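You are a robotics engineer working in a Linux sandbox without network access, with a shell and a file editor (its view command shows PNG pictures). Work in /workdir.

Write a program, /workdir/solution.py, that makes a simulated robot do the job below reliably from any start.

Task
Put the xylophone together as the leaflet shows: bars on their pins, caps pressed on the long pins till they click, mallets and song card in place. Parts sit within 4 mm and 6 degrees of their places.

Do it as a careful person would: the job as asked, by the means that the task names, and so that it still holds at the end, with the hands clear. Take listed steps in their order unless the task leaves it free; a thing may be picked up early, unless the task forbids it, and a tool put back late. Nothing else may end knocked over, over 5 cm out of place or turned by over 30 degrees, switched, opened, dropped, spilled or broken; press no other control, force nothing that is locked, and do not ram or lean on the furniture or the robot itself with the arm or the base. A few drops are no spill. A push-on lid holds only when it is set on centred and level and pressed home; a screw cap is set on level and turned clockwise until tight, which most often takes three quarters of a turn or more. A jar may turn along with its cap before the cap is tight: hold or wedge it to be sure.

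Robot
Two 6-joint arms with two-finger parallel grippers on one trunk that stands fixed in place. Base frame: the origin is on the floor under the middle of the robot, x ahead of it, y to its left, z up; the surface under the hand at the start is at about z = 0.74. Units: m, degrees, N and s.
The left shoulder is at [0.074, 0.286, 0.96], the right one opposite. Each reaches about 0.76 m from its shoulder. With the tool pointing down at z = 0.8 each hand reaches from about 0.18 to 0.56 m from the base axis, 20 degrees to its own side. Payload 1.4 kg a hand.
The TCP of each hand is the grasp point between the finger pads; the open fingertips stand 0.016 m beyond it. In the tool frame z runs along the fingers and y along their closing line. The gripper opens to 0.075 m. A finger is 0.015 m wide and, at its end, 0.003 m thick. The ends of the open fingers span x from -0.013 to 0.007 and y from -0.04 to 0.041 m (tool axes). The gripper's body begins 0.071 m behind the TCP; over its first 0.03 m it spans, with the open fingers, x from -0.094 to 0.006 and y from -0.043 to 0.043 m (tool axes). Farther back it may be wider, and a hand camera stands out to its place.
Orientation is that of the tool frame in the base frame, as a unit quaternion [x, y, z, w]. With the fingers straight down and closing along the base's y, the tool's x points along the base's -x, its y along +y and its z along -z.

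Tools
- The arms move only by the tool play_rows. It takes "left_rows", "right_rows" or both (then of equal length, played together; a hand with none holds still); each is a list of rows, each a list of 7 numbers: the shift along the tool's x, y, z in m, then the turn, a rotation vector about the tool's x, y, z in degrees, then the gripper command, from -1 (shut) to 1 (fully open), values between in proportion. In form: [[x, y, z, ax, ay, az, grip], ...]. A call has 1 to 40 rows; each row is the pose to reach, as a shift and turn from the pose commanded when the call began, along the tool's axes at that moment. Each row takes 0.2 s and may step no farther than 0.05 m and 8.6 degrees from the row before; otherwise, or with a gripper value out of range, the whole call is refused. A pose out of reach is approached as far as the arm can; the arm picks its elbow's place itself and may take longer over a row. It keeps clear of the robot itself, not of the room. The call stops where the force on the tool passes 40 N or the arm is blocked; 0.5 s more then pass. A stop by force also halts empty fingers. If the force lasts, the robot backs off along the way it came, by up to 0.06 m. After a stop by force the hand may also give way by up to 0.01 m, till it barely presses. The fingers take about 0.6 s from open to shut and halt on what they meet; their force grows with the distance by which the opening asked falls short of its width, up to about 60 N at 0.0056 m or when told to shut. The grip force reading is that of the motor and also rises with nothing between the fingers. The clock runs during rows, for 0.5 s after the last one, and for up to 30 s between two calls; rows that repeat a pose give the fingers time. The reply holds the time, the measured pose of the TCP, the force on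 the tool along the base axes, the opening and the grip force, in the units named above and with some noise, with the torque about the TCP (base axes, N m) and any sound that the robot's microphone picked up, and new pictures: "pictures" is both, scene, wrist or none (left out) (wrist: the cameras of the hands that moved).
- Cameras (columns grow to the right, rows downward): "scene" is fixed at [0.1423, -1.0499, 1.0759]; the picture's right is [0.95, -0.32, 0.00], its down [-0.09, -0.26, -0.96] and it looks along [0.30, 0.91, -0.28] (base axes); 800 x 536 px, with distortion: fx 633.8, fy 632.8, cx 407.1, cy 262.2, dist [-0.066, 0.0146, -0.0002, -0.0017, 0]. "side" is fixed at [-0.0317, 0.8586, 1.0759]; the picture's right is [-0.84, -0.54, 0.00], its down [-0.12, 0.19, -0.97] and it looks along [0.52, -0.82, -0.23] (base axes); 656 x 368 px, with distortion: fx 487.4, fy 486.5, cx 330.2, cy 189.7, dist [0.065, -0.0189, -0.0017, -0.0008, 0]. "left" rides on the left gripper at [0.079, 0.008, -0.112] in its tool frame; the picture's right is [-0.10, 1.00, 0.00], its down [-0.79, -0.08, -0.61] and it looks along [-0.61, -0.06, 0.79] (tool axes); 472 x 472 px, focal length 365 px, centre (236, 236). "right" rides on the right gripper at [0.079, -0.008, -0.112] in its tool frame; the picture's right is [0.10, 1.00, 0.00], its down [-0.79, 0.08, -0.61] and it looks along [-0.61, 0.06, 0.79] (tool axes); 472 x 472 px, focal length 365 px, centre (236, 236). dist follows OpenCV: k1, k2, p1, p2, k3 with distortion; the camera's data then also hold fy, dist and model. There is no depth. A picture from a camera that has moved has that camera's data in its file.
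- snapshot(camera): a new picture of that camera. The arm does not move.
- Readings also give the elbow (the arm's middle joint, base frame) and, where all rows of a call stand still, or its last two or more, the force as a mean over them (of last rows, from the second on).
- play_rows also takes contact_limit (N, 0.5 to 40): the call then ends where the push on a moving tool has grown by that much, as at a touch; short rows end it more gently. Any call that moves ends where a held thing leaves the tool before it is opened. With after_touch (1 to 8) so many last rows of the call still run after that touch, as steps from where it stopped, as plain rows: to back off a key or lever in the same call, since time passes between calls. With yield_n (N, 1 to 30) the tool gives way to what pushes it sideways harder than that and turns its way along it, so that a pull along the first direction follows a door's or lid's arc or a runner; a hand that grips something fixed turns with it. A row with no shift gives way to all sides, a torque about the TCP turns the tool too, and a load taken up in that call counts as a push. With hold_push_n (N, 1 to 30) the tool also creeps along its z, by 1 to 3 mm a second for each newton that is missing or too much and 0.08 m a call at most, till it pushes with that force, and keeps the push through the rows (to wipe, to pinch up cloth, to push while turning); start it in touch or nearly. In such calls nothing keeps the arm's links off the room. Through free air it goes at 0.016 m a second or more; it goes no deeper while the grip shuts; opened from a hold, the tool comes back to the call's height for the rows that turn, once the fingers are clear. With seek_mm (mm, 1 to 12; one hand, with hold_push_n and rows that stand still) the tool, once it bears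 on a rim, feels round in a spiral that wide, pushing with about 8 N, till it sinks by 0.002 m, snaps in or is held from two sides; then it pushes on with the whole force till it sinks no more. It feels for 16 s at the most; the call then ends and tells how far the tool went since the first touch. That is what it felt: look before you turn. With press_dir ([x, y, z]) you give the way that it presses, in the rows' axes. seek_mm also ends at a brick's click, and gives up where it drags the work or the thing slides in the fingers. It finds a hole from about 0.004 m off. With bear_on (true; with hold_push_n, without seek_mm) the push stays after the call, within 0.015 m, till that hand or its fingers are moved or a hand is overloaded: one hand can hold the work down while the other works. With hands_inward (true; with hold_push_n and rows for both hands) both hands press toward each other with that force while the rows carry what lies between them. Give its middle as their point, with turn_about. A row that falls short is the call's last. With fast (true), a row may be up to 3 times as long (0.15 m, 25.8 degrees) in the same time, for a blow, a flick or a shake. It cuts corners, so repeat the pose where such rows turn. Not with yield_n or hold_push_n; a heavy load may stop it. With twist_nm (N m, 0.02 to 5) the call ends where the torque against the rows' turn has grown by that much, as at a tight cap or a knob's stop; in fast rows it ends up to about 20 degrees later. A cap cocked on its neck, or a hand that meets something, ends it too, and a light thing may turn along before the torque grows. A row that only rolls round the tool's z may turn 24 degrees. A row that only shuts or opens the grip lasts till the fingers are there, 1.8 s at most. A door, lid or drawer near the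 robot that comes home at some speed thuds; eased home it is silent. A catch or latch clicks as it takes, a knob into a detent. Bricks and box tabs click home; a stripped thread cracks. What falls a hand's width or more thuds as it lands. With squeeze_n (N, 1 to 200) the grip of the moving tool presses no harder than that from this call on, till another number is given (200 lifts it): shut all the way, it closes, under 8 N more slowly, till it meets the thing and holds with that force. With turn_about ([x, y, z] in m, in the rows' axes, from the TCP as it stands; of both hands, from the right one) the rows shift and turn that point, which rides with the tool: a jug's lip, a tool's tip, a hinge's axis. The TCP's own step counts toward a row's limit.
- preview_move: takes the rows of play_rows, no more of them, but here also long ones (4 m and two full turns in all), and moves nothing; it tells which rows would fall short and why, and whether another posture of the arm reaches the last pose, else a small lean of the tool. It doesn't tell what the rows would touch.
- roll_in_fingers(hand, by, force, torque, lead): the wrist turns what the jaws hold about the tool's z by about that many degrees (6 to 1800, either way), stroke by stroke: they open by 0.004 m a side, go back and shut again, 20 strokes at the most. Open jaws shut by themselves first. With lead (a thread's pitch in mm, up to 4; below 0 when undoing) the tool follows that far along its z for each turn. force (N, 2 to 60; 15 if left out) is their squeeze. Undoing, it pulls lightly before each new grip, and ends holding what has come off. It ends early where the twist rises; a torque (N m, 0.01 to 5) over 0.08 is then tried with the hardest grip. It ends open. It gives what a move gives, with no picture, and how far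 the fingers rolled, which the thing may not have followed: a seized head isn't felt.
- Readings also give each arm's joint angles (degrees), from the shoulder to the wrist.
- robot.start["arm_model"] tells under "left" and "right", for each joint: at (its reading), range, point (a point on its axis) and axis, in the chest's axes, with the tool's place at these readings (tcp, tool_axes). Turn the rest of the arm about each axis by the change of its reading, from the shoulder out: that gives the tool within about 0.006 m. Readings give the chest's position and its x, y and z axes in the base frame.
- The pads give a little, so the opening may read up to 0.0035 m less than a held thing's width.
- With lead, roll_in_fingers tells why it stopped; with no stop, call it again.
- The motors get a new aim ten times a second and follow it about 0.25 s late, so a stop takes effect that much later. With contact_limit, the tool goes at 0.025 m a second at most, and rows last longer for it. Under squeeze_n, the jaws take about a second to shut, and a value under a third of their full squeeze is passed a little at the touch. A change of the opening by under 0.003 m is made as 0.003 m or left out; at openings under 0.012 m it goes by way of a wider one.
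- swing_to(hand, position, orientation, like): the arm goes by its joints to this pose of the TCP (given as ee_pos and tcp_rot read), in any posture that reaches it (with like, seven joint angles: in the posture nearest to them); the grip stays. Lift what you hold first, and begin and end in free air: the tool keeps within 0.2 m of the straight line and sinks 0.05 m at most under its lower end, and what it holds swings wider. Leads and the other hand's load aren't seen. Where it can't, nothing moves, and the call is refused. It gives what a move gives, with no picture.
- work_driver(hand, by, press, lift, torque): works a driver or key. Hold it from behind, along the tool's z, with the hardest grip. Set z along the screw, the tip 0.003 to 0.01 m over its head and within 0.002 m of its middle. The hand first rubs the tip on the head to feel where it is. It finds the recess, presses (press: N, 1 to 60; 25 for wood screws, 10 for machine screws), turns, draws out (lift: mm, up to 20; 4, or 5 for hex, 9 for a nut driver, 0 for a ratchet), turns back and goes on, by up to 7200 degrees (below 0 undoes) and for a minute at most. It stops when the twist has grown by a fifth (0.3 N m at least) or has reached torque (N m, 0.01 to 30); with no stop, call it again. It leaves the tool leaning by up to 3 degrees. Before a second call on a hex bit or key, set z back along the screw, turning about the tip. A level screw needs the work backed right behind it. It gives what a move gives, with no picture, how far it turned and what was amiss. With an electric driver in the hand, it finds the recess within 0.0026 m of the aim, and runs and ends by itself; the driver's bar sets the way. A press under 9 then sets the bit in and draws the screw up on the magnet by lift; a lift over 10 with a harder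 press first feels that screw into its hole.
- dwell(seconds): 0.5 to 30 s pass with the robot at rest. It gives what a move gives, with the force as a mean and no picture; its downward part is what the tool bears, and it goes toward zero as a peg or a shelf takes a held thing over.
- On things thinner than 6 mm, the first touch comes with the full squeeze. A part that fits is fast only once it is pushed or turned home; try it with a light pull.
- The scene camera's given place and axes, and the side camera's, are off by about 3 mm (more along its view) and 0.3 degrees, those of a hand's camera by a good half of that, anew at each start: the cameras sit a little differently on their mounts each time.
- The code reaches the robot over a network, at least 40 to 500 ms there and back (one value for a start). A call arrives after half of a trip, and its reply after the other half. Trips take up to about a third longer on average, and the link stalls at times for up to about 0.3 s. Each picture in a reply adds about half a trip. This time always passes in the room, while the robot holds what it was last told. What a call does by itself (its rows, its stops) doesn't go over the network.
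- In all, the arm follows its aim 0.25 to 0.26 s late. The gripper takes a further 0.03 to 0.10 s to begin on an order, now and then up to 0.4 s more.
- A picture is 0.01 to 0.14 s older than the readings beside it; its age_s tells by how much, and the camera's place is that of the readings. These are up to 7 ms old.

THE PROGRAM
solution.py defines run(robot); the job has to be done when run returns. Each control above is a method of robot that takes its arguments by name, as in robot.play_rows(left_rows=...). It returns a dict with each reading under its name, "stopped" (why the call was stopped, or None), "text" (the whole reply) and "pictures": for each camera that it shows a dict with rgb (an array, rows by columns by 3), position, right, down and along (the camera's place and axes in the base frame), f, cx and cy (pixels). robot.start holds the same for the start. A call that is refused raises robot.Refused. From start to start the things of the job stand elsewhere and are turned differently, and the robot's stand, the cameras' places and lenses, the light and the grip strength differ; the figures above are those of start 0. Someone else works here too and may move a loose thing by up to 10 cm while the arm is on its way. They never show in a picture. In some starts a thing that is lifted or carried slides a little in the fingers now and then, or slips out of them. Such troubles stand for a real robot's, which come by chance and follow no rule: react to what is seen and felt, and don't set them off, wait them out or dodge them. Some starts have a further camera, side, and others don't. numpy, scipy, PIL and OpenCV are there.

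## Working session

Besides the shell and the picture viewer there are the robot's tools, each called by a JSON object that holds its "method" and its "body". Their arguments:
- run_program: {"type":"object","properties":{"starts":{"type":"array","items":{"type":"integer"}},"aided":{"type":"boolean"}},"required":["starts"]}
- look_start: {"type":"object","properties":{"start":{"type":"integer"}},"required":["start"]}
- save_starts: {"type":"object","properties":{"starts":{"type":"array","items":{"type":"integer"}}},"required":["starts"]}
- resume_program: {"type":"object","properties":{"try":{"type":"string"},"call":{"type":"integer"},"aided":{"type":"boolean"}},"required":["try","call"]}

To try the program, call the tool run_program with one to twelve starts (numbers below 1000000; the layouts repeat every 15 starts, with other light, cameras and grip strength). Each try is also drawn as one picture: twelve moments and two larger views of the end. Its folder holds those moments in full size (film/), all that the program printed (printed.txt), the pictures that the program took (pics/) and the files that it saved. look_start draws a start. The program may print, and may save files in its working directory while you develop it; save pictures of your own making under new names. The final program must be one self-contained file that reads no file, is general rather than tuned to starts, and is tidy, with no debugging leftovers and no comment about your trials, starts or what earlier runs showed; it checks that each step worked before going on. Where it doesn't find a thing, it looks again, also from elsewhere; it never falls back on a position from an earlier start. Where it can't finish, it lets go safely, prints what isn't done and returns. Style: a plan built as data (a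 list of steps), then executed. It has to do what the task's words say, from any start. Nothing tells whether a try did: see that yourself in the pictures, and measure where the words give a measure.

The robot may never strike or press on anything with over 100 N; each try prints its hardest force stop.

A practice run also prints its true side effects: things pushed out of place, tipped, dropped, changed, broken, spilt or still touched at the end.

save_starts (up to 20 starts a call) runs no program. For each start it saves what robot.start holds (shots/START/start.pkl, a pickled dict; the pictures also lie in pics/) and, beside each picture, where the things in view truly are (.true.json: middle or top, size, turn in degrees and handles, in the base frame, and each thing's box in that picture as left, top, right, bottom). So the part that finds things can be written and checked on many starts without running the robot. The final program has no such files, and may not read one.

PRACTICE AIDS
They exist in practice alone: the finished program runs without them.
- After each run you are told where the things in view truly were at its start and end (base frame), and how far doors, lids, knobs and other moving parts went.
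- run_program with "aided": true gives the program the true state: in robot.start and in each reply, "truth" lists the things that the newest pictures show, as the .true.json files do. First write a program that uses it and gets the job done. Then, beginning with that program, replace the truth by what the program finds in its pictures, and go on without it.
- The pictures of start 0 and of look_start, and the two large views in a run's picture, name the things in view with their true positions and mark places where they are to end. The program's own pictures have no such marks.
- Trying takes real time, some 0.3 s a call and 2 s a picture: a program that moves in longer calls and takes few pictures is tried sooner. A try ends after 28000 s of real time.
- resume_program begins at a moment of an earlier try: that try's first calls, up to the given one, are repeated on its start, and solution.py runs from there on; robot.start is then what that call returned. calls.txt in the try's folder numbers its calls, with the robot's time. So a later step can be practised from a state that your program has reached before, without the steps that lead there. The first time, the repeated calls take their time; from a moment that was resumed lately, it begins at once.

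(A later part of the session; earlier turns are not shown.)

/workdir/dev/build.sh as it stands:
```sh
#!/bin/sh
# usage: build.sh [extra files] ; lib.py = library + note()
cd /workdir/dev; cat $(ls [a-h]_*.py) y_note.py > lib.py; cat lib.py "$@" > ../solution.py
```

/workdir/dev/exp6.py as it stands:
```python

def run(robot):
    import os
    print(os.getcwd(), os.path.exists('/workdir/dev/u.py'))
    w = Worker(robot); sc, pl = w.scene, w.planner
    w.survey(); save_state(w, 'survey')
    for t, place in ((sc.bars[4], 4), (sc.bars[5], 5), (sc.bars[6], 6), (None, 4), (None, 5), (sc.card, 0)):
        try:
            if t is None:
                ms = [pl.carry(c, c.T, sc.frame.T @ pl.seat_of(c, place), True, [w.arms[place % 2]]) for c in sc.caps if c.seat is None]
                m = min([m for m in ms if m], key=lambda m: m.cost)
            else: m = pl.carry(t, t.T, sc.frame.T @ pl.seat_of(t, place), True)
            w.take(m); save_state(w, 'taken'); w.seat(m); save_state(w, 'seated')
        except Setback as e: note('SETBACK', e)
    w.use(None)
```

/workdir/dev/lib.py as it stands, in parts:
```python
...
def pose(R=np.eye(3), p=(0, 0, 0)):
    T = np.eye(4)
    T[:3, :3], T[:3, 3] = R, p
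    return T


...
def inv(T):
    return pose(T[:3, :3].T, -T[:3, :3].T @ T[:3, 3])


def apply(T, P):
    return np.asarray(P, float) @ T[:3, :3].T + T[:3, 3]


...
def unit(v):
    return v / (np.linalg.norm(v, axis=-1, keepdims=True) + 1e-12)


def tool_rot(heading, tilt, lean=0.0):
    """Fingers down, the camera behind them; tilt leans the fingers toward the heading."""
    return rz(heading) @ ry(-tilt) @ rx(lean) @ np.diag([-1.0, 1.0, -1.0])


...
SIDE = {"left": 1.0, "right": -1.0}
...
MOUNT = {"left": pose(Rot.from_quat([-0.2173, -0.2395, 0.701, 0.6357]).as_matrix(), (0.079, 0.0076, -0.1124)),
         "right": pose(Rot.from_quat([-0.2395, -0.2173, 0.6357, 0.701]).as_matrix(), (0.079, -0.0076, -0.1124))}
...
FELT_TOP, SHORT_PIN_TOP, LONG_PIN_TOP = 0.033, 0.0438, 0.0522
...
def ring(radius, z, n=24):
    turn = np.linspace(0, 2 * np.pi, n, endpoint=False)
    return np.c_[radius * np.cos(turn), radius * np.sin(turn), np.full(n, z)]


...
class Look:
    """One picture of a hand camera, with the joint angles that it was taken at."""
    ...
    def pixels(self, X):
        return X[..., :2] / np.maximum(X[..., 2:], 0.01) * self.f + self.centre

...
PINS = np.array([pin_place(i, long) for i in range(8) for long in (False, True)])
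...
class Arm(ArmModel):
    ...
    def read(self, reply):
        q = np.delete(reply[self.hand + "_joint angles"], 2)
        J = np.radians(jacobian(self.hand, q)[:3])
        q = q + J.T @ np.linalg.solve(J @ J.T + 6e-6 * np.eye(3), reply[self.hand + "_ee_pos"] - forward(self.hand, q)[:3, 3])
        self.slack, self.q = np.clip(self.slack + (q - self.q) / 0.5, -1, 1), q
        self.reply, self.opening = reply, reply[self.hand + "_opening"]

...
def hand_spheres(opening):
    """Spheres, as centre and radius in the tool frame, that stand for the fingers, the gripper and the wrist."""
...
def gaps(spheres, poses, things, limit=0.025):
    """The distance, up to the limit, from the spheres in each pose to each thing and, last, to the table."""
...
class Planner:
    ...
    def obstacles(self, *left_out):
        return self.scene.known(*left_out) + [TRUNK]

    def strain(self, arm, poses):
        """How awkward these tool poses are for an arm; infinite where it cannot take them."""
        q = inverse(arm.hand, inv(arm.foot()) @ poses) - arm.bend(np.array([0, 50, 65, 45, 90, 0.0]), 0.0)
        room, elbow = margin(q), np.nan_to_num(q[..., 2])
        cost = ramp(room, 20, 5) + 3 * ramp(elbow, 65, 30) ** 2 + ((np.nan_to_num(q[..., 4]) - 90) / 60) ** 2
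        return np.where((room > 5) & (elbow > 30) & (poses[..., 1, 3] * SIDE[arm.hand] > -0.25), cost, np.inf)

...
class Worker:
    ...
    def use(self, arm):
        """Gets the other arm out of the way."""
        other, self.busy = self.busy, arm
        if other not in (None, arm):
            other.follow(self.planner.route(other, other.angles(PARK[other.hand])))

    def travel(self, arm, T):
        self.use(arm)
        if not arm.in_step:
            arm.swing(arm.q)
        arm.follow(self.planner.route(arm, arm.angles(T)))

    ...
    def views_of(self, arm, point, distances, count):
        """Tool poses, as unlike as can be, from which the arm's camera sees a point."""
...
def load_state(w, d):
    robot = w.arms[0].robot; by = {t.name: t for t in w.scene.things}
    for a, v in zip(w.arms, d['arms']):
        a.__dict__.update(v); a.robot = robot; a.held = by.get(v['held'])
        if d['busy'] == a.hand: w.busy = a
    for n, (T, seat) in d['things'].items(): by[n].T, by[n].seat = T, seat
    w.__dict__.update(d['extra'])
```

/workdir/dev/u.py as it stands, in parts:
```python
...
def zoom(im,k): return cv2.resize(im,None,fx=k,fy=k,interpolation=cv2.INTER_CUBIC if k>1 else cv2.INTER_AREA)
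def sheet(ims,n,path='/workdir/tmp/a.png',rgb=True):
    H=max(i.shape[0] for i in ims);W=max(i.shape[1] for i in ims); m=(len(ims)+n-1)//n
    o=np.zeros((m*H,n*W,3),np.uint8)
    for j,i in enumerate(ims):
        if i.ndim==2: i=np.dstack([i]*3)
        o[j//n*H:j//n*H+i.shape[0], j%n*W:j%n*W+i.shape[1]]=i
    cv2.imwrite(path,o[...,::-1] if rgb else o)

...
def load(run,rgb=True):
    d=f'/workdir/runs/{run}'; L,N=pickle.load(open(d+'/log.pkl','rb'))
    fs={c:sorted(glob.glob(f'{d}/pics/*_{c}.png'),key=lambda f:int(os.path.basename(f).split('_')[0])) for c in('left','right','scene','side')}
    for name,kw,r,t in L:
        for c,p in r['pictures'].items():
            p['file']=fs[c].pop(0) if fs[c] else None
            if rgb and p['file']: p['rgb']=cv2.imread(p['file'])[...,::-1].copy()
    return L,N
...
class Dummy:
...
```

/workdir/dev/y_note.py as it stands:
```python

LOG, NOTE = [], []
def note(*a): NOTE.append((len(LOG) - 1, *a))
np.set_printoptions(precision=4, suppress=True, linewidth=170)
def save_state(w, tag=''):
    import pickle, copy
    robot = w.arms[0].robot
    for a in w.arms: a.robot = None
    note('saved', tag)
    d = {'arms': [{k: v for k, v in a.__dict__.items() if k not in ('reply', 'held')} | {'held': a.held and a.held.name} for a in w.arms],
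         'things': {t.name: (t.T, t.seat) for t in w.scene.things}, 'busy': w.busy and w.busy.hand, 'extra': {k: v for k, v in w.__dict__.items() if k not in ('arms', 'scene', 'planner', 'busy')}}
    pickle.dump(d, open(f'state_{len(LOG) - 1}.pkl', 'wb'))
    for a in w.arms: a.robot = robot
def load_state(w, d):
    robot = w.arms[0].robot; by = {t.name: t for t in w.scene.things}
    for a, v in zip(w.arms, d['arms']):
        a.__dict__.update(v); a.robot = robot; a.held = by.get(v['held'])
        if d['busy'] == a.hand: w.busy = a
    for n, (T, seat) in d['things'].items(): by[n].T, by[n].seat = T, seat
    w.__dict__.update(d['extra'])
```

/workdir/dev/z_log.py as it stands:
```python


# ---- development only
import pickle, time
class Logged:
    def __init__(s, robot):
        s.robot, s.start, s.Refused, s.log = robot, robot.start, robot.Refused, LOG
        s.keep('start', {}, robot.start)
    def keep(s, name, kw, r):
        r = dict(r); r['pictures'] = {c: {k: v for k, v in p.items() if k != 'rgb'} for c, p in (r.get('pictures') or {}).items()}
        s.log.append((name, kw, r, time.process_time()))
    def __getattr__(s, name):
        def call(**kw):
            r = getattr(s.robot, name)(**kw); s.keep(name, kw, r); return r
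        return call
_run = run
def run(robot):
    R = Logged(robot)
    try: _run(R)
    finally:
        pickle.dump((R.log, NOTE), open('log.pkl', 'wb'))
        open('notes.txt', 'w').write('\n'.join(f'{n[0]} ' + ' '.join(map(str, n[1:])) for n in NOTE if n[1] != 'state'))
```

```bash
cd /workdir
cat runs/008_start11/notes.txt | cut -c1-230; ls runs/008_start11/pics | tail -70 | tr '\n' ' '
```

```text
85 saved survey
89 pre teal bar [ 0.0002 -0.0007 -0.     -0.      0.      0.0037] [(85, np.float64(1.0))]
92 poise 1 1.25 0.1 [0.2  0.75 0.   0.11 0.   0.3 ]
93 at [-0.0007  0.0014 -0.0003 -0.0046 -0.0008  0.002 ] [0.001  0.0012 0.0004]
95 opening 0.0228 55.9 [0.0012 0.001  0.0005]
96 held [ 0.001   0.0011 -0.0002  0.      0.0009  0.0044] [(51, np.float64(1.0))]
97 saved taken
99 frame [-0.0004 -0.0004  0.0008  0.0002 -0.0016 -0.0008] 208 0.91 6
99 inhand (array([ 0.0033,  0.0005, -0.0022,  0.003 ,  0.015 , -0.0038]), 47, np.float64(0.96))
101 frame [ 0.0006  0.0004 -0.0002  0.0009  0.0006  0.0012] 180 0.9 5
101 inhand (array([ 0.0003,  0.0011, -0.0016,  0.0013, -0.0058,  0.0019]), 41, np.float64(0.8))
103 poise 2 0.48 0.15 [ 0.01  1.07  0.    0.12  0.   -0.14]
105 lowered [-0.001  -0.0003  0.0185] [-1.9, 1.7, 1.1]
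107 pressed 3 [-0.0012 -0.0018  0.0015 -0.0093  0.0074  0.0012] [0.2, -0.1, 8.0] []
108 pressed 6 [-0.0017 -0.0016  0.0018 -0.0096  0.0065  0.0027] [2.1, -1.5, 7.4] []
113 saved seated
117 pre blue bar [-0.0022 -0.0007 -0.     -0.     -0.     -0.0012] [(77, np.float64(1.0))]
120 poise 1 0.59 0.12 [ 0.04  0.9   0.   -0.13  0.    0.17]
121 at [-0.0008 -0.0006 -0.001   0.0015  0.0046 -0.0023] [ 0.0007 -0.0003  0.0012]
123 opening 0.0228 56.2 [ 0.0008 -0.0001  0.0017]
124 held [ 0.0012 -0.0008 -0.0002 -0.      0.0009 -0.0019] [(51, np.float64(1.0))]
125 saved taken
127 frame [0.0005 0.0007 0.0004 0.0015 0.0023 0.0015] 188 0.9 5
127 inhand (array([-0.0001,  0.0003, -0.0015,  0.001 ,  0.0067, -0.0008]), 51, np.float64(1.0))
129 frame [-0.0003 -0.0003 -0.0011  0.0006  0.002  -0.0003] 164 0.9 1
129 inhand (array([ 0.0004, -0.0002, -0.0015, -0.0051,  0.0049, -0.0016]), 51, np.float64(1.0))
130 poise 1 0.32 0.2 [-0.01  1.13  0.   -0.1   0.    0.2 ]
132 lowered [-0.0022  0.0014  0.0153] [-4.8, -3.9, 0.9]
134 pressed 3 [-0.0027  0.0012  0.0021  0.0107  0.0183  0.0002] [0.7, 1.8, 6.9] []
135 pressed 6 [-0.0028  0.0011  0.0018  0.0056  0.0135  0.0001] [4.8, 5.2, 6.2] []
140 saved seated
144 pre purple bar [ 0.0002  0.     -0.      0.     -0.      0.0006] [(77, np.float64(1.0))]
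147 poise 1 1.23 0.11 [ 0.06  0.69  0.    0.29  0.   -0.05]
148 at [ 0.0003 -0.      0.0021 -0.0002  0.0014 -0.0016] [ 0.0003  0.0007 -0.0019]
150 opening 0.0228 55.5 [ 0.0005  0.0008 -0.0015]
151 held [ 0.0016 -0.0011 -0.0001  0.      0.0004 -0.0005] [(39, np.float64(1.0))]
152 saved taken
155 frame [ 0.0012  0.001   0.0003 -0.0008  0.0029  0.0033] 136 0.89 2
155 inhand (array([-0.0003,  0.0013,  0.0004, -0.0053,  0.0032, -0.0078]), 32, np.float64(0.82))
157 frame [ 0.0001 -0.0001  0.0001 -0.0005  0.0008 -0.0004] 105 0.88 3
157 inhand (array([ 0.    ,  0.0019,  0.0005, -0.0062,  0.0013,  0.0064]), 39, np.float64(1.0))
159 poise 2 0.63 0.2 [-0.04  0.9   0.    0.11  0.    0.18]
161 lowered [-0.0011 -0.0024  0.0128] [-3.6, 1.5, 0.4]
163 pressed 3 [-0.0004 -0.0035  0.0012 -0.0212  0.0042 -0.0002] [3.2, -0.9, 10.1] []
164 pressed 6 [-0.0006 -0.003   0.0013 -0.0169  0.0055 -0.    ] [4.3, -2.0, 6.6] []
169 saved seated
171 pre cap 6 [ 0.0006 -0.0002  0.      0.      0.      0.    ] [(24, np.float64(1.0))]
174 poise 1 1.32 0.18 [-0.19  0.96  0.    0.12  0.   -0.01]
175 at [-0.0006 -0.0012 -0.0004  0.0033  0.0014  0.0026] [ 0.0005 -0.0012  0.0005]
177 opening 0.0139 21.3 [ 0.0007 -0.0013  0.0006]
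178 held [0. 0. 0. 0. 0. 0.] []
179 saved taken
181 frame [-0.0002 -0.0003  0.0006  0.0011 -0.0004 -0.0018] 194 0.93 4
181 inhand None
183 frame [ 0.0003  0.0005  0.0002  0.0004 -0.      0.0024] 159 0.94 4
183 inhand None
184 poise 1 0.73 0.08 [0.05 1.04 0.   0.11 0.   0.14]
186 lowered [-0.0011  0.0003  0.0078] [-2.8, 2.1, 2.0]
188 pressed 3 [-0.0011  0.0001  0.0032 -0.0063  0.0133 -0.0006] [2.6, -0.2, 10.3] []
189 pressed 6 [-0.001   0.0004  0.0033  0.0001  0.0078 -0.0002] [3.2, -0.4, 7.6] []
190 pressed 12 [-0.0016  0.0001  0.0018  0.0002  0.0088 -0.0011] [1.0, -0.8, 15.7] []
191 pressed 20 [-0.0018 -0.0004  0.0014 -0.0002  0.0105 -0.002 ] [-0.1, 1.1, 21.3] []
192 pressed 28 [-0.0038 -0.0023 -0.0019 -0.0044  0.0135 -0.0005] [-0.7, 0.3, 27.2] []
197 saved seated
201 pre cap 3 [-0.0009 -0.0009 -0.      0.     -0.      0.    ] [(24, np.float64(1.0))]
205 poise 2 0.4 0.2 [ 0.05  0.95  0.    0.04  0.   -0.16]
206 at [ 0.0001 -0.0002  0.0002  0.0012 -0.0005  0.0029] [ 0.     -0.0002 -0.0003]
208 opening 0.0139 30.9 [ 0.0002 -0.0003  0.0006]
209 held [0. 0. 0. 0. 0. 0.] []
210 saved taken
212 frame [0.0012 0.0009 0.0001 0.0032 0.0007 0.0011] 95 0.86 1
212 inhand None
214 frame [ 0.0003 -0.002  -0.0009  0.0002  0.0016 -0.0044] 84 0.87 1
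214 inhand None
216 poise 2 0.72 0.33 [-0.1   1.06  0.   -0.06  0.    0.25]
218 lowered [0.0001 0.0004 0.0114] [-6.1, -5.6, 3.8]
220 pressed 3 [-0.0002 -0.0005  0.0105 -0.0049 -0.0016  0.0008] [5.4, 5.2, 6.6] []
221 pressed 6 [-0.0001  0.0002  0.0085 -0.003  -0.0017  0.0019] [0.1, 1.2, 13.5] []
222 pressed 12 [ 0.0005  0.0004  0.0068 -0.0018 -0.0031  0.0016] [-0.7, -1.4, 17.0] []
223 pressed 20 [ 0.0093  0.0022 -0.0086  0.0032 -0.0299  0.0122] [-0.2, 0.8, 19.1] []
224 pressed 28 [ 0.0082  0.0029 -0.0093  0.0067 -0.0264  0.0123] [-0.2, 3.1, 18.6] []
229 saved seated
233 pre song card [-0.0001  0.0001 -0.     -0.0048  0.     -0.0004] [(84, np.float64(0.99))]
236 poise 1 0.98 0.33 [ 0.1   0.68  0.   -0.13  0.   -0.25]
237 at [ 0.0017  0.0006  0.0001 -0.0043  0.0111 -0.0051] [-0.0015  0.0004 -0.001 ]
239 opening 0.0034 23.1 [-0.0012  0.0005 -0.0006]
240 held [0. 0. 0. 0. 0. 0.] []
241 saved taken
243 frame [-0.0003  0.0007  0.0011  0.0008 -0.0013 -0.0006] 74 0.85 0
243 inhand (array([0.0001, 0.0005, 0.0001, 0.0019, 0.0001, 0.0068]), 37, np.float64(0.64))
245 frame [-0.0009  0.     -0.0003  0.0009  0.0005 -0.0009] 67 0.81 0
245 inhand (array([ 0.0038,  0.0003,  0.0024, -0.0446,  0.0149,  0.0056]), 40, np.float64(0.68))
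246 poise 1 0.43 0.13 [-0.05  0.77  0.   -0.06  0.    0.09]
248 lowered [-0.0022  0.0013  0.0093] [-1.4, 0.9, 2.9]
250 pressed 3 [-0.0028  0.0011  0.0009  0.0102  0.0178 -0.0029] [0.5, -0.7, 11.0] []
251 pressed 6 [-0.0017  0.0015  0.001   0.004   0.0065 -0.0009] [3.1, -0.8, 7.8] []
256 saved seated
177_left.json 177_left.png 179_left.json 179_left.png 184_left.json 184_left.png 186_left.json 186_left.png 189_left.json 189_left.png 191_left.json 191_left.png 196_left.json 196_left.png 199_left.json 199_left.png 201_left.json 201_left.png 207_left.json 207_left.png 209_left.json 209_left.png 212_left.json 212_left.png 214_left.json 214_left.png 216_left.json 216_left.png 218_left.json 218_left.png 226_left.json 226_left.png 229_left.json 229_left.png 234_right.json 234_right.png 240_right.json 240_right.png 242_right.json 242_right.png 246_right.json 246_right.png 248_right.json 248_right.png 251_right.json 251_right.png 253_right.json 253_right.png 261_right.json 261_right.png 264_right.json 264_right.png 268_left.json 268_left.png 274_left.json 274_left.png 276_left.json 276_left.png 279_left.json 279_left.png 281_left.json 281_left.png 283_left.json 283_left.png 285_left.json 285_left.png 290_left.json 290_left.png 293_left.json 293_left.png 
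```

View /workdir/runs/008_start11/film.png

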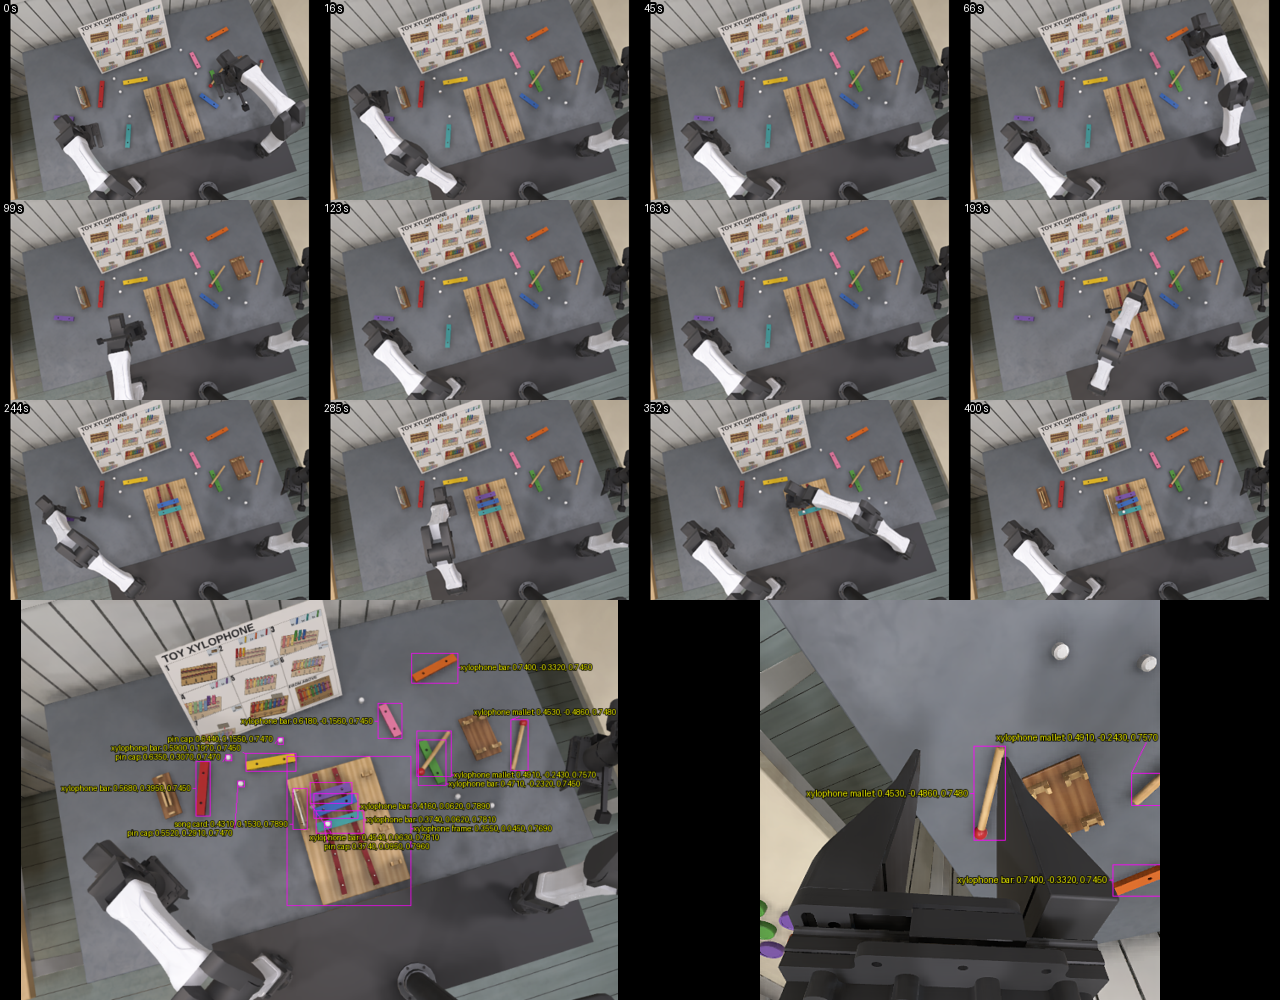

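```bash
cd /workdir && cat >> dev/u.py <<'EOF'
def pics(run):
    L,N=load(run); return {i:(c,p) for i,(n,k,r,t) in enumerate(L) for c,p in r['pictures'].items() if n!='start'},L,N
def crop(im,c,h,k,label=None):
    im=cv2.copyMakeBorder(im,300,300,300,300,0); x,y=int(round(c[0]))+300,int(round(c[1]))+300
    o=zoom(im[y-h:y+h,x-h:x+h],k).copy()
    if label is not None: cv2.putText(o,str(label),(4,16),0,.55,(255,255,0),1,cv2.LINE_AA)
    return o
EOF
python3 - <<'EOF'
import sys; sys.path.insert(0,'/workdir/dev')
from u import *
P,L,N=pics('008_start11'); print(list(P)[38:])
sheet([crop(P[i][1]['rgb'],(236,236),236,.9,i) for i in (89,96,99,101,104,106,110,113,171)],3)
EOF
```

```text
[89, 94, 96, 99, 101, 104, 106, 110, 113, 117, 122, 124, 127, 129, 131, 133, 137, 140, 144, 149, 151, 155, 157, 160, 162, 166, 169, 171, 176, 178, 181, 183, 185, 187, 194, 197, 201, 207, 209, 212, 214, 217, 219, 226, 229, 233, 238, 240, 243, 245, 247, 249, 253, 256]
```

View /workdir/tmp/a.png

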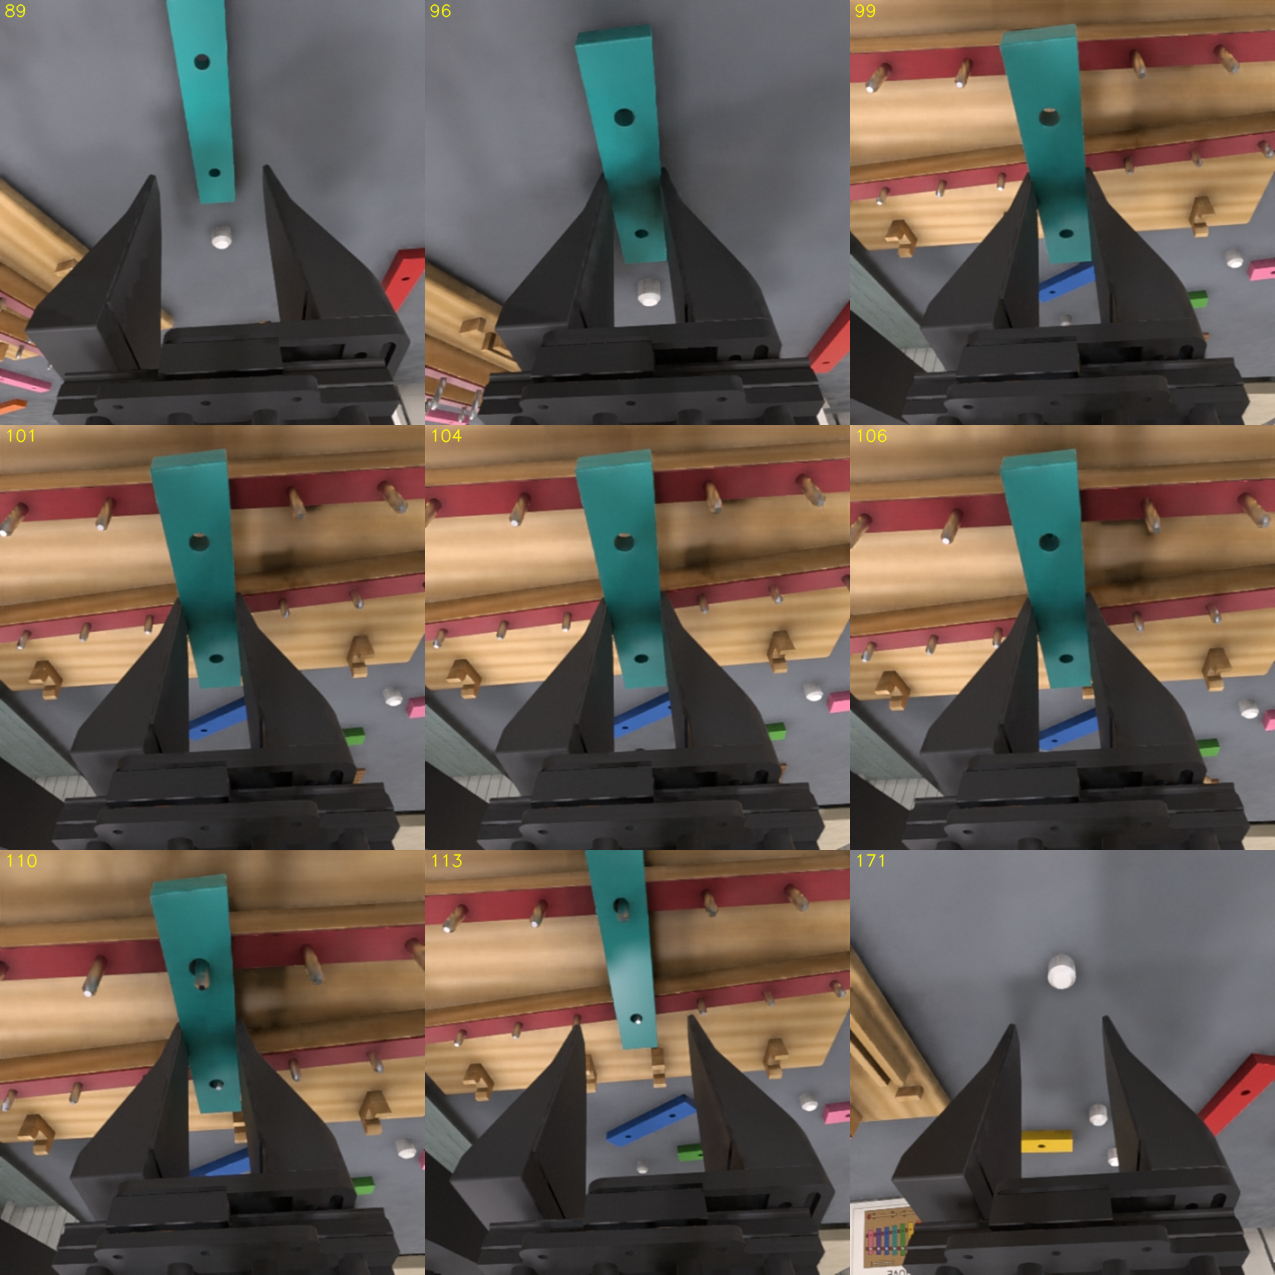

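```bash
cd /workdir && python3 - <<'EOF'
import sys; sys.path.insert(0,'/workdir/dev')
from u import *
P,L,N=pics('008_start11')
sheet([crop(P[i][1]['rgb'],(236,190),70,2.3,i) for i in (176,178,181,183,185,187,194,197,209,212,214,217,219,226,229)]+[crop(P[171][1]['rgb'],(236,135),23,7,171)],4)
sheet([crop(P[i][1]['rgb'],(236,236),236,.8,i) for i in (233,240,243,249,253,256)],3,'/workdir/tmp/b.png')
for i in range(186,193): print([l for l in L[i][2].get('text','').split('\n') if not l.startswith(('left','right','chest','clock'))])
EOF
```

```text
[]
['taken']
[]
[]
['heard: snap']
[]
[]
```

View /workdir/tmp/a.png

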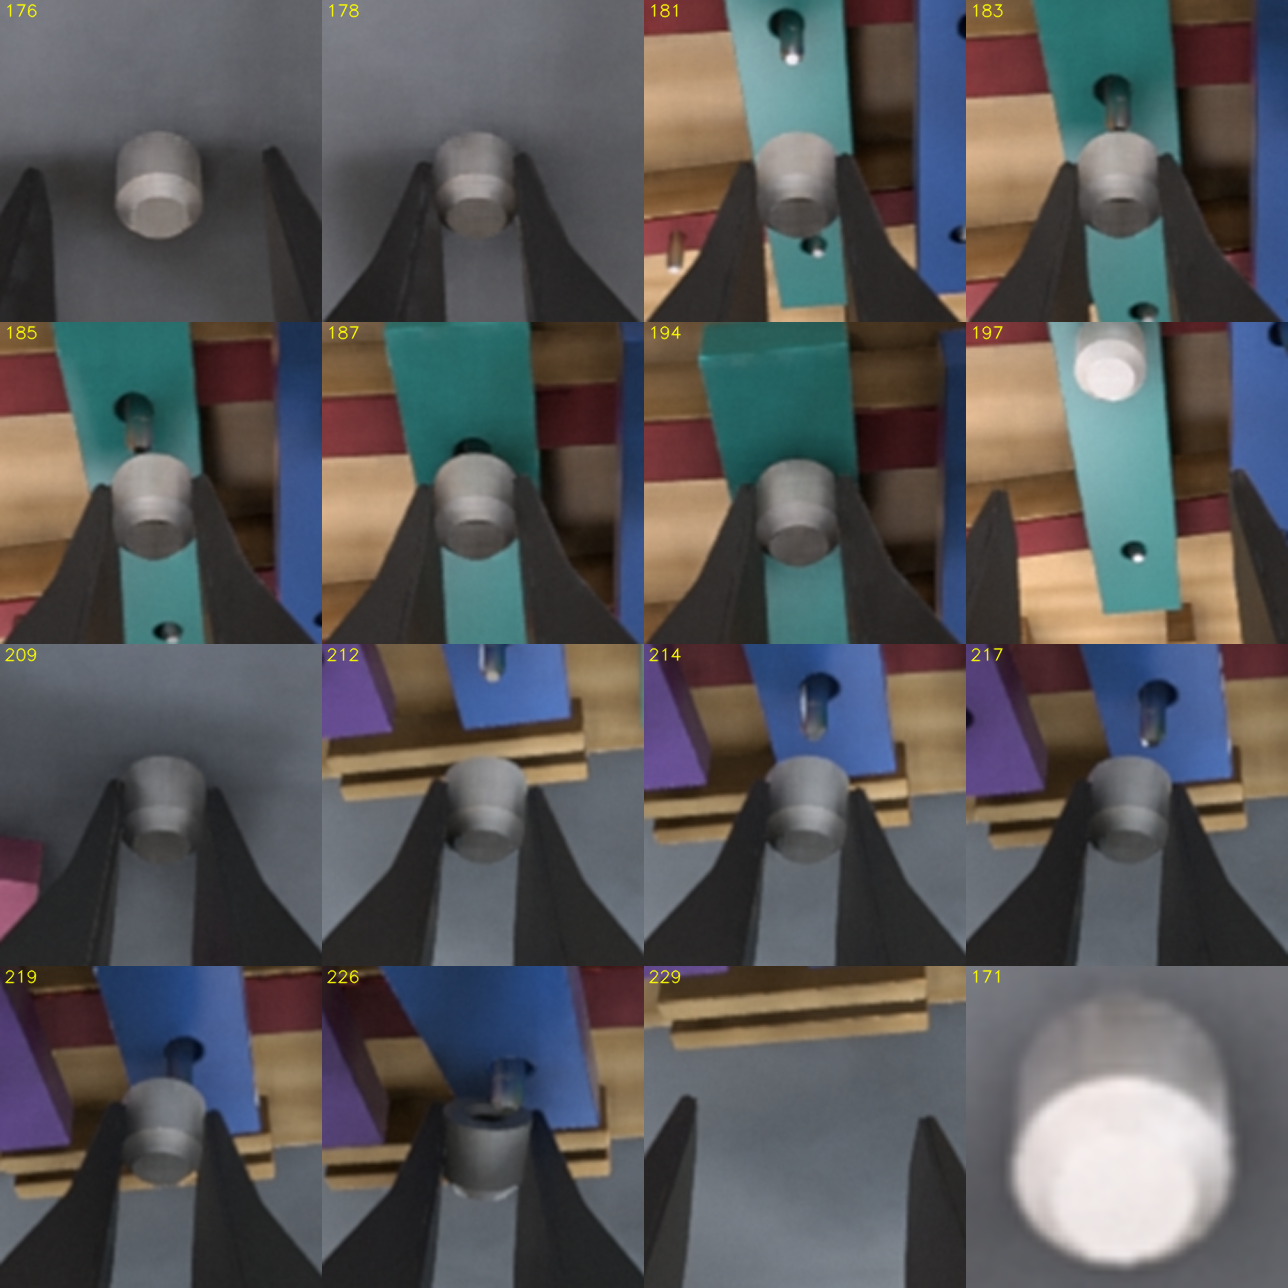

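View /workdir/tmp/b.png

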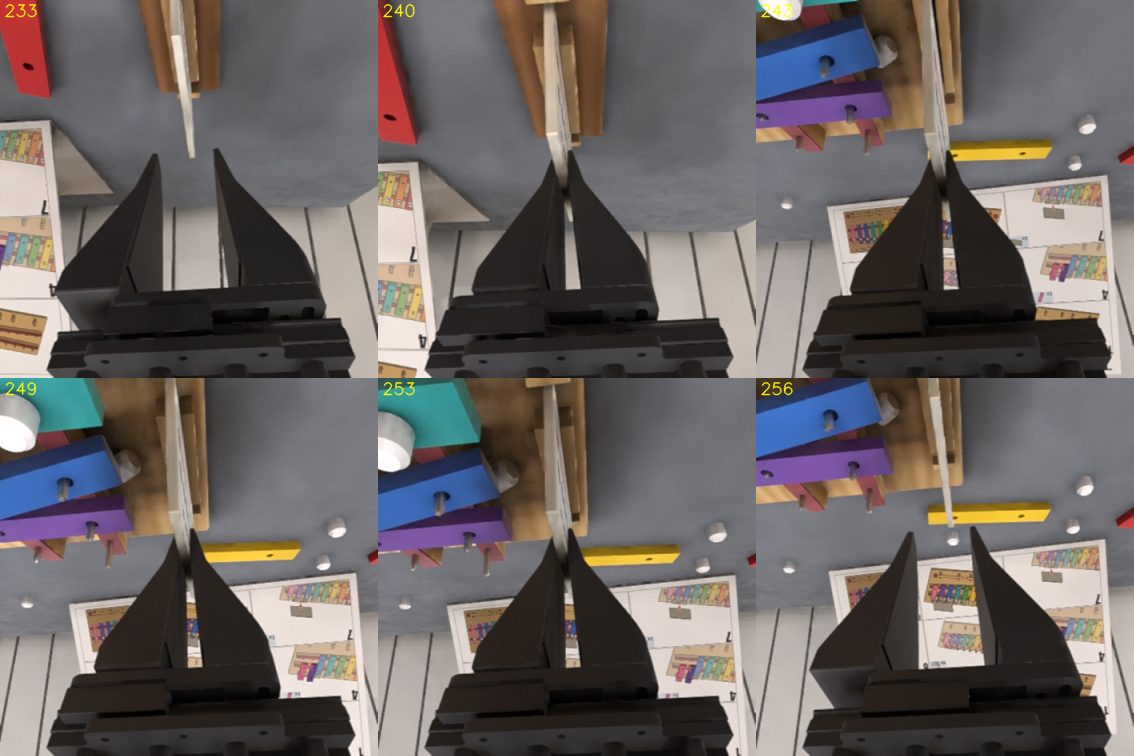

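```bash
cd /workdir && cat >> dev/u.py <<'EOF'
def restore(run,call=None):
    import lib
    fs=sorted(glob.glob(f'/workdir/runs/{run}/state_*.pkl'),key=lambda f:int(f.split('_')[-1][:-4]))
    f=[f for f in fs if call is None or int(f.split('_')[-1][:-4])<=call][-1]
    w=lib.Worker(Dummy(0)); lib.load_state(w,pickle.load(open(f,'rb'))); return w
def looks_of(run,w):
    import lib
    L,N=load(run); out={}
    for i,(n,k,r,t) in enumerate(L):
        for a in w.arms:
            if a.hand+'_ee_pos' in r: a.read(r)
            if n!='start' and a.hand in r['pictures']: out[i]=lib.Look(a,r['pictures'][a.hand],a.opening)
    return out,L,N
def line(o,look,Z,pts,k,col=(0,255,255),closed=False,off=(0,0)):
    import lib
    uv=(look.pixels(lib.apply(Z,pts))-off+.5)*k-.5
    cv2.polylines(o,[np.round(uv*16).astype(np.int32)],closed,col,1,cv2.LINE_AA,4)
EOF
cat > tmp/t7.py <<'EOF'
import sys; sys.path.insert(0,'/workdir/dev')
from u import *; from lib import *
run='008_start11'; w=restore(run); K,L,N=looks_of(run,w); fr=w.scene.frame
S={n[0]:n for n in N if n[1]=='state'}
ims=[]
for i in (101,214):
    look=K[i]; F=S[i][5]; Z=inv(look.camera)@F; k=3; o=zoom(look.raw[:300],k)
    for b in fr.boxes[:3]+[b for b in fr.boxes if b.half[0]>.1][1:]+fr.boxes[-4:]:
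        c=b.corners[[1,5,7,3]]
        for a,bb in zip(c,np.roll(c,-1,0)):
            P=np.linspace(a,bb,30); P=P[apply(Z,P)[:,2]>.03]
            if len(P)>1: line(o,look,Z,P,k)
    for p in PINS:
        if apply(Z,p)[2]>.04: line(o,look,Z,ring(.0012,0)+p,k,(0,255,0),True); line(o,look,Z,ring(.00225,0)+p*(1,1,0)+(0,0,FELT_TOP),k,(0,255,0),True)
    ims.append(o)
sheet(ims,1)
EOF
python3 tmp/t7.py
```

```text
(no output)
```

View /workdir/tmp/a.png

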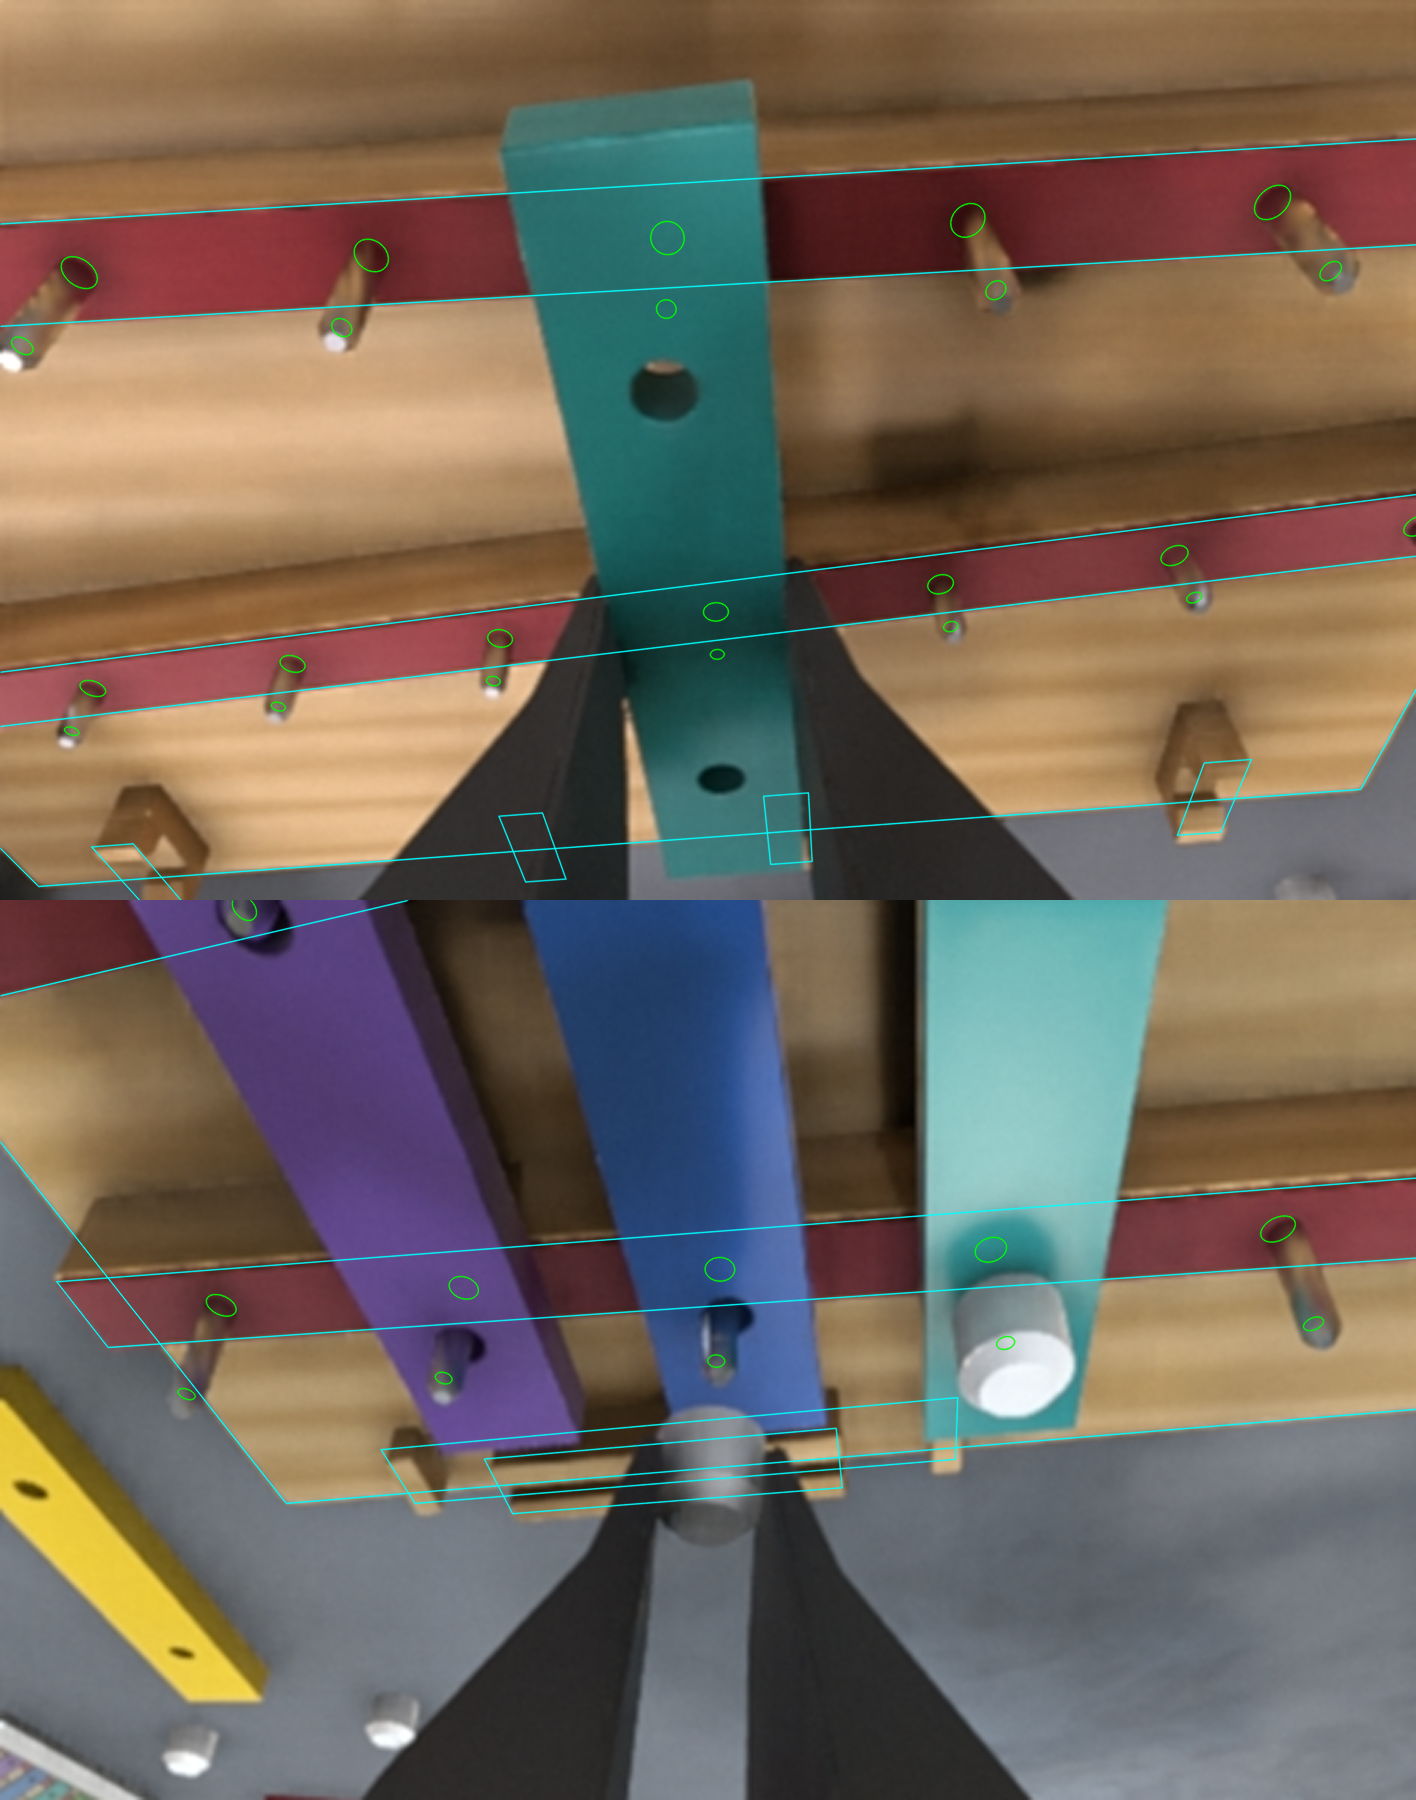

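```bash
cd /workdir && cat >> dev/y_note.py <<'EOF'
def resume(robot, path):
    import pickle
    w = Worker(robot); load_state(w, pickle.load(open('/workdir/runs/' + path + '.pkl', 'rb'))); return w
EOF
cat > dev/exp7.py <<'EOF'

def run(robot):
    w = resume(robot, '008_start11/state_85'); sc, pl = w.scene, w.planner; save_state(w)
    F = sc.frame.T
    for a in w.arms[::-1]:
        a.grip = 1.0; s = SIDE[a.hand]; n = 0
        for (u, v, z, hd, t) in [(u, v, z, hd, t) for hd in (-90 * s, -45 * s, 0) for (z, t) in ((.09, 42), (.085, 12)) for u in (-.07, .02, .1) for v in ((-.07 * s,) if t > 30 else (.05 * s,))]:
            T = pose(tool_rot(hd, t), apply(F, (u + .08 * (hd == 0), v, z)))
            if pl.strain(a, T) < 3 and gaps(hand_spheres(.075), T[None], pl.obstacles()).min() > .012:
                try: w.travel(a, T); a.look(); note('view', a.hand, u, v, z, hd, t)
                except Setback as e: note('fail', e)
        for thing in ([sc.rack, sc.mallets[1]] if s < 0 else [sc.stand]):
            for T in w.views_of(a, thing.T[:3, 3], (.2, .24), 3):
                w.travel(a, T); a.look(); note('view', thing.name)
        if s < 0:
            c = apply(sc.leaflet.T, (0.02, -.14, .055))
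            for hd, t, ln, d in ((10, 35, 0, .24), (25, 30, 0, .22), (10, 45, 0, .26), (0, 20, 0, .22)):
                R = tool_rot(hd, t, ln); T = pose(R, c - R @ apply(MOUNT[a.hand], d * unit(np.array([0, -.3, 1]))))
                note('leaf', pl.strain(a, T), gaps(hand_spheres(.075), T[None], pl.obstacles()).min())
                if pl.strain(a, T) < 4 and gaps(hand_spheres(.075), T[None], pl.obstacles()).min() > .012:
                    w.travel(a, T); a.look(); note('view', 'leaflet')
    w.use(None)
EOF
dev/build.sh exp7.py z_log.py && python3 -c "import solution"; sed -n 84,87p runs/008_start11/calls.txt
```

```text
84 146.3 s play_rows
85 146.3 s snapshot
86 163.2 s play_rows
87 164.2 s play_rows
```

{"method": "resume_program", "body": {"try": "008_start11", "call": 85}}

```text
start 11: the program ran to its end; ended at 251 s after 74 calls; force stops 0; side effects: none; picture: runs/009_start11/film.png
truly, at the start (base frame, m): xylophone frame middle [0.355, 0.045, 0.769], turned 1.0 degrees; xylophone bar middle [0.568, 0.395, 0.745], turned 73.0 degrees; xylophone bar middle [0.74, -0.332, 0.745], turned 14.0 degrees; xylophone bar middle [0.59, 0.197, 0.745], turned -5.0 degrees; xylophone bar middle [0.471, -0.232, 0.745], turned -83.0 degrees; xylophone bar middle [0.308, 0.307, 0.745], turned 72.0 degrees; xylophone bar middle [0.373, -0.16, 0.745], turned -53.0 degrees; xylophone bar middle [0.491, 0.62, 0.745], turned -19.0 degrees; xylophone bar middle [0.618, -0.156, 0.745], turned -81.0 degrees; xylophone mallet middle [0.491, -0.243, 0.757], turned 128.0 degrees; xylophone mallet middle [0.453, -0.486, 0.748], turned -32.0 degrees; song card middle [0.576, 0.497, 0.781], turned 6.0 degrees; pin cap middle [0.407, 0.274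, 0.747], turned -32.0 degrees; pin cap middle [0.644, 0.155, 0.747], turned -86.0 degrees; pin cap middle [0.635, 0.307, 0.747], turned -60.0 degrees; pin cap middle [0.552, 0.291, 0.747], turned -7.0 degrees
truly, at the end (base frame, m): xylophone frame middle [0.355, 0.045, 0.769], turned 1.0 degrees; xylophone bar middle [0.568, 0.395, 0.745], turned 73.0 degrees; xylophone bar middle [0.74, -0.332, 0.745], turned 14.0 degrees; xylophone bar middle [0.59, 0.197, 0.745], turned -5.0 degrees; xylophone bar middle [0.471, -0.232, 0.745], turned -83.0 degrees; xylophone bar middle [0.308, 0.307, 0.745], turned 72.0 degrees; xylophone bar middle [0.373, -0.16, 0.745], turned -53.0 degrees; xylophone bar middle [0.491, 0.62, 0.745], turned -19.0 degrees; xylophone bar middle [0.618, -0.156, 0.745], turned -81.0 degrees; xylophone mallet middle [0.491, -0.243, 0.757], turned 128.0 degrees; xylophone mallet middle [0.453, -0.486, 0.748], turned -32.0 degrees; song card middle [0.576, 0.497, 0.781], turned 6.0 degrees; pin cap middle [0.407, 0.274, 0.747], turned -32.0 degrees; pin cap middle [0.644, 0.155, 0.747], turned -86.0 degrees; pin cap middle [0.635, 0.307, 0.747], turned -60.0 degrees; pin cap middle [0.552, 0.291, 0.747], turned -7.0 degrees
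```

```bash
cd /workdir && python3 - <<'EOF'
import sys; sys.path.insert(0,'/workdir/dev')
from u import *
P,L,N=pics('009_start11'); print([n[:3] if n[1]!='leaf' else n for n in N if n[1]!='view' or len(n)<5])
sheet([crop(P[i][1]['rgb'][::-1,::-1],(236,236),236,.48,i) for i in P],6)
EOF
```

```text
[(0, 'saved', ''), (34, 'view', 'mallet 2'), (37, 'view', 'mallet 2'), (39, 'view', 'mallet 2'), (39, 'leaf', array(inf), np.float64(0.025)), (39, 'leaf', array(inf), np.float64(0.025)), (39, 'leaf', array(inf), np.float64(0.025)), (39, 'leaf', array(inf), np.float64(0.025))]
```

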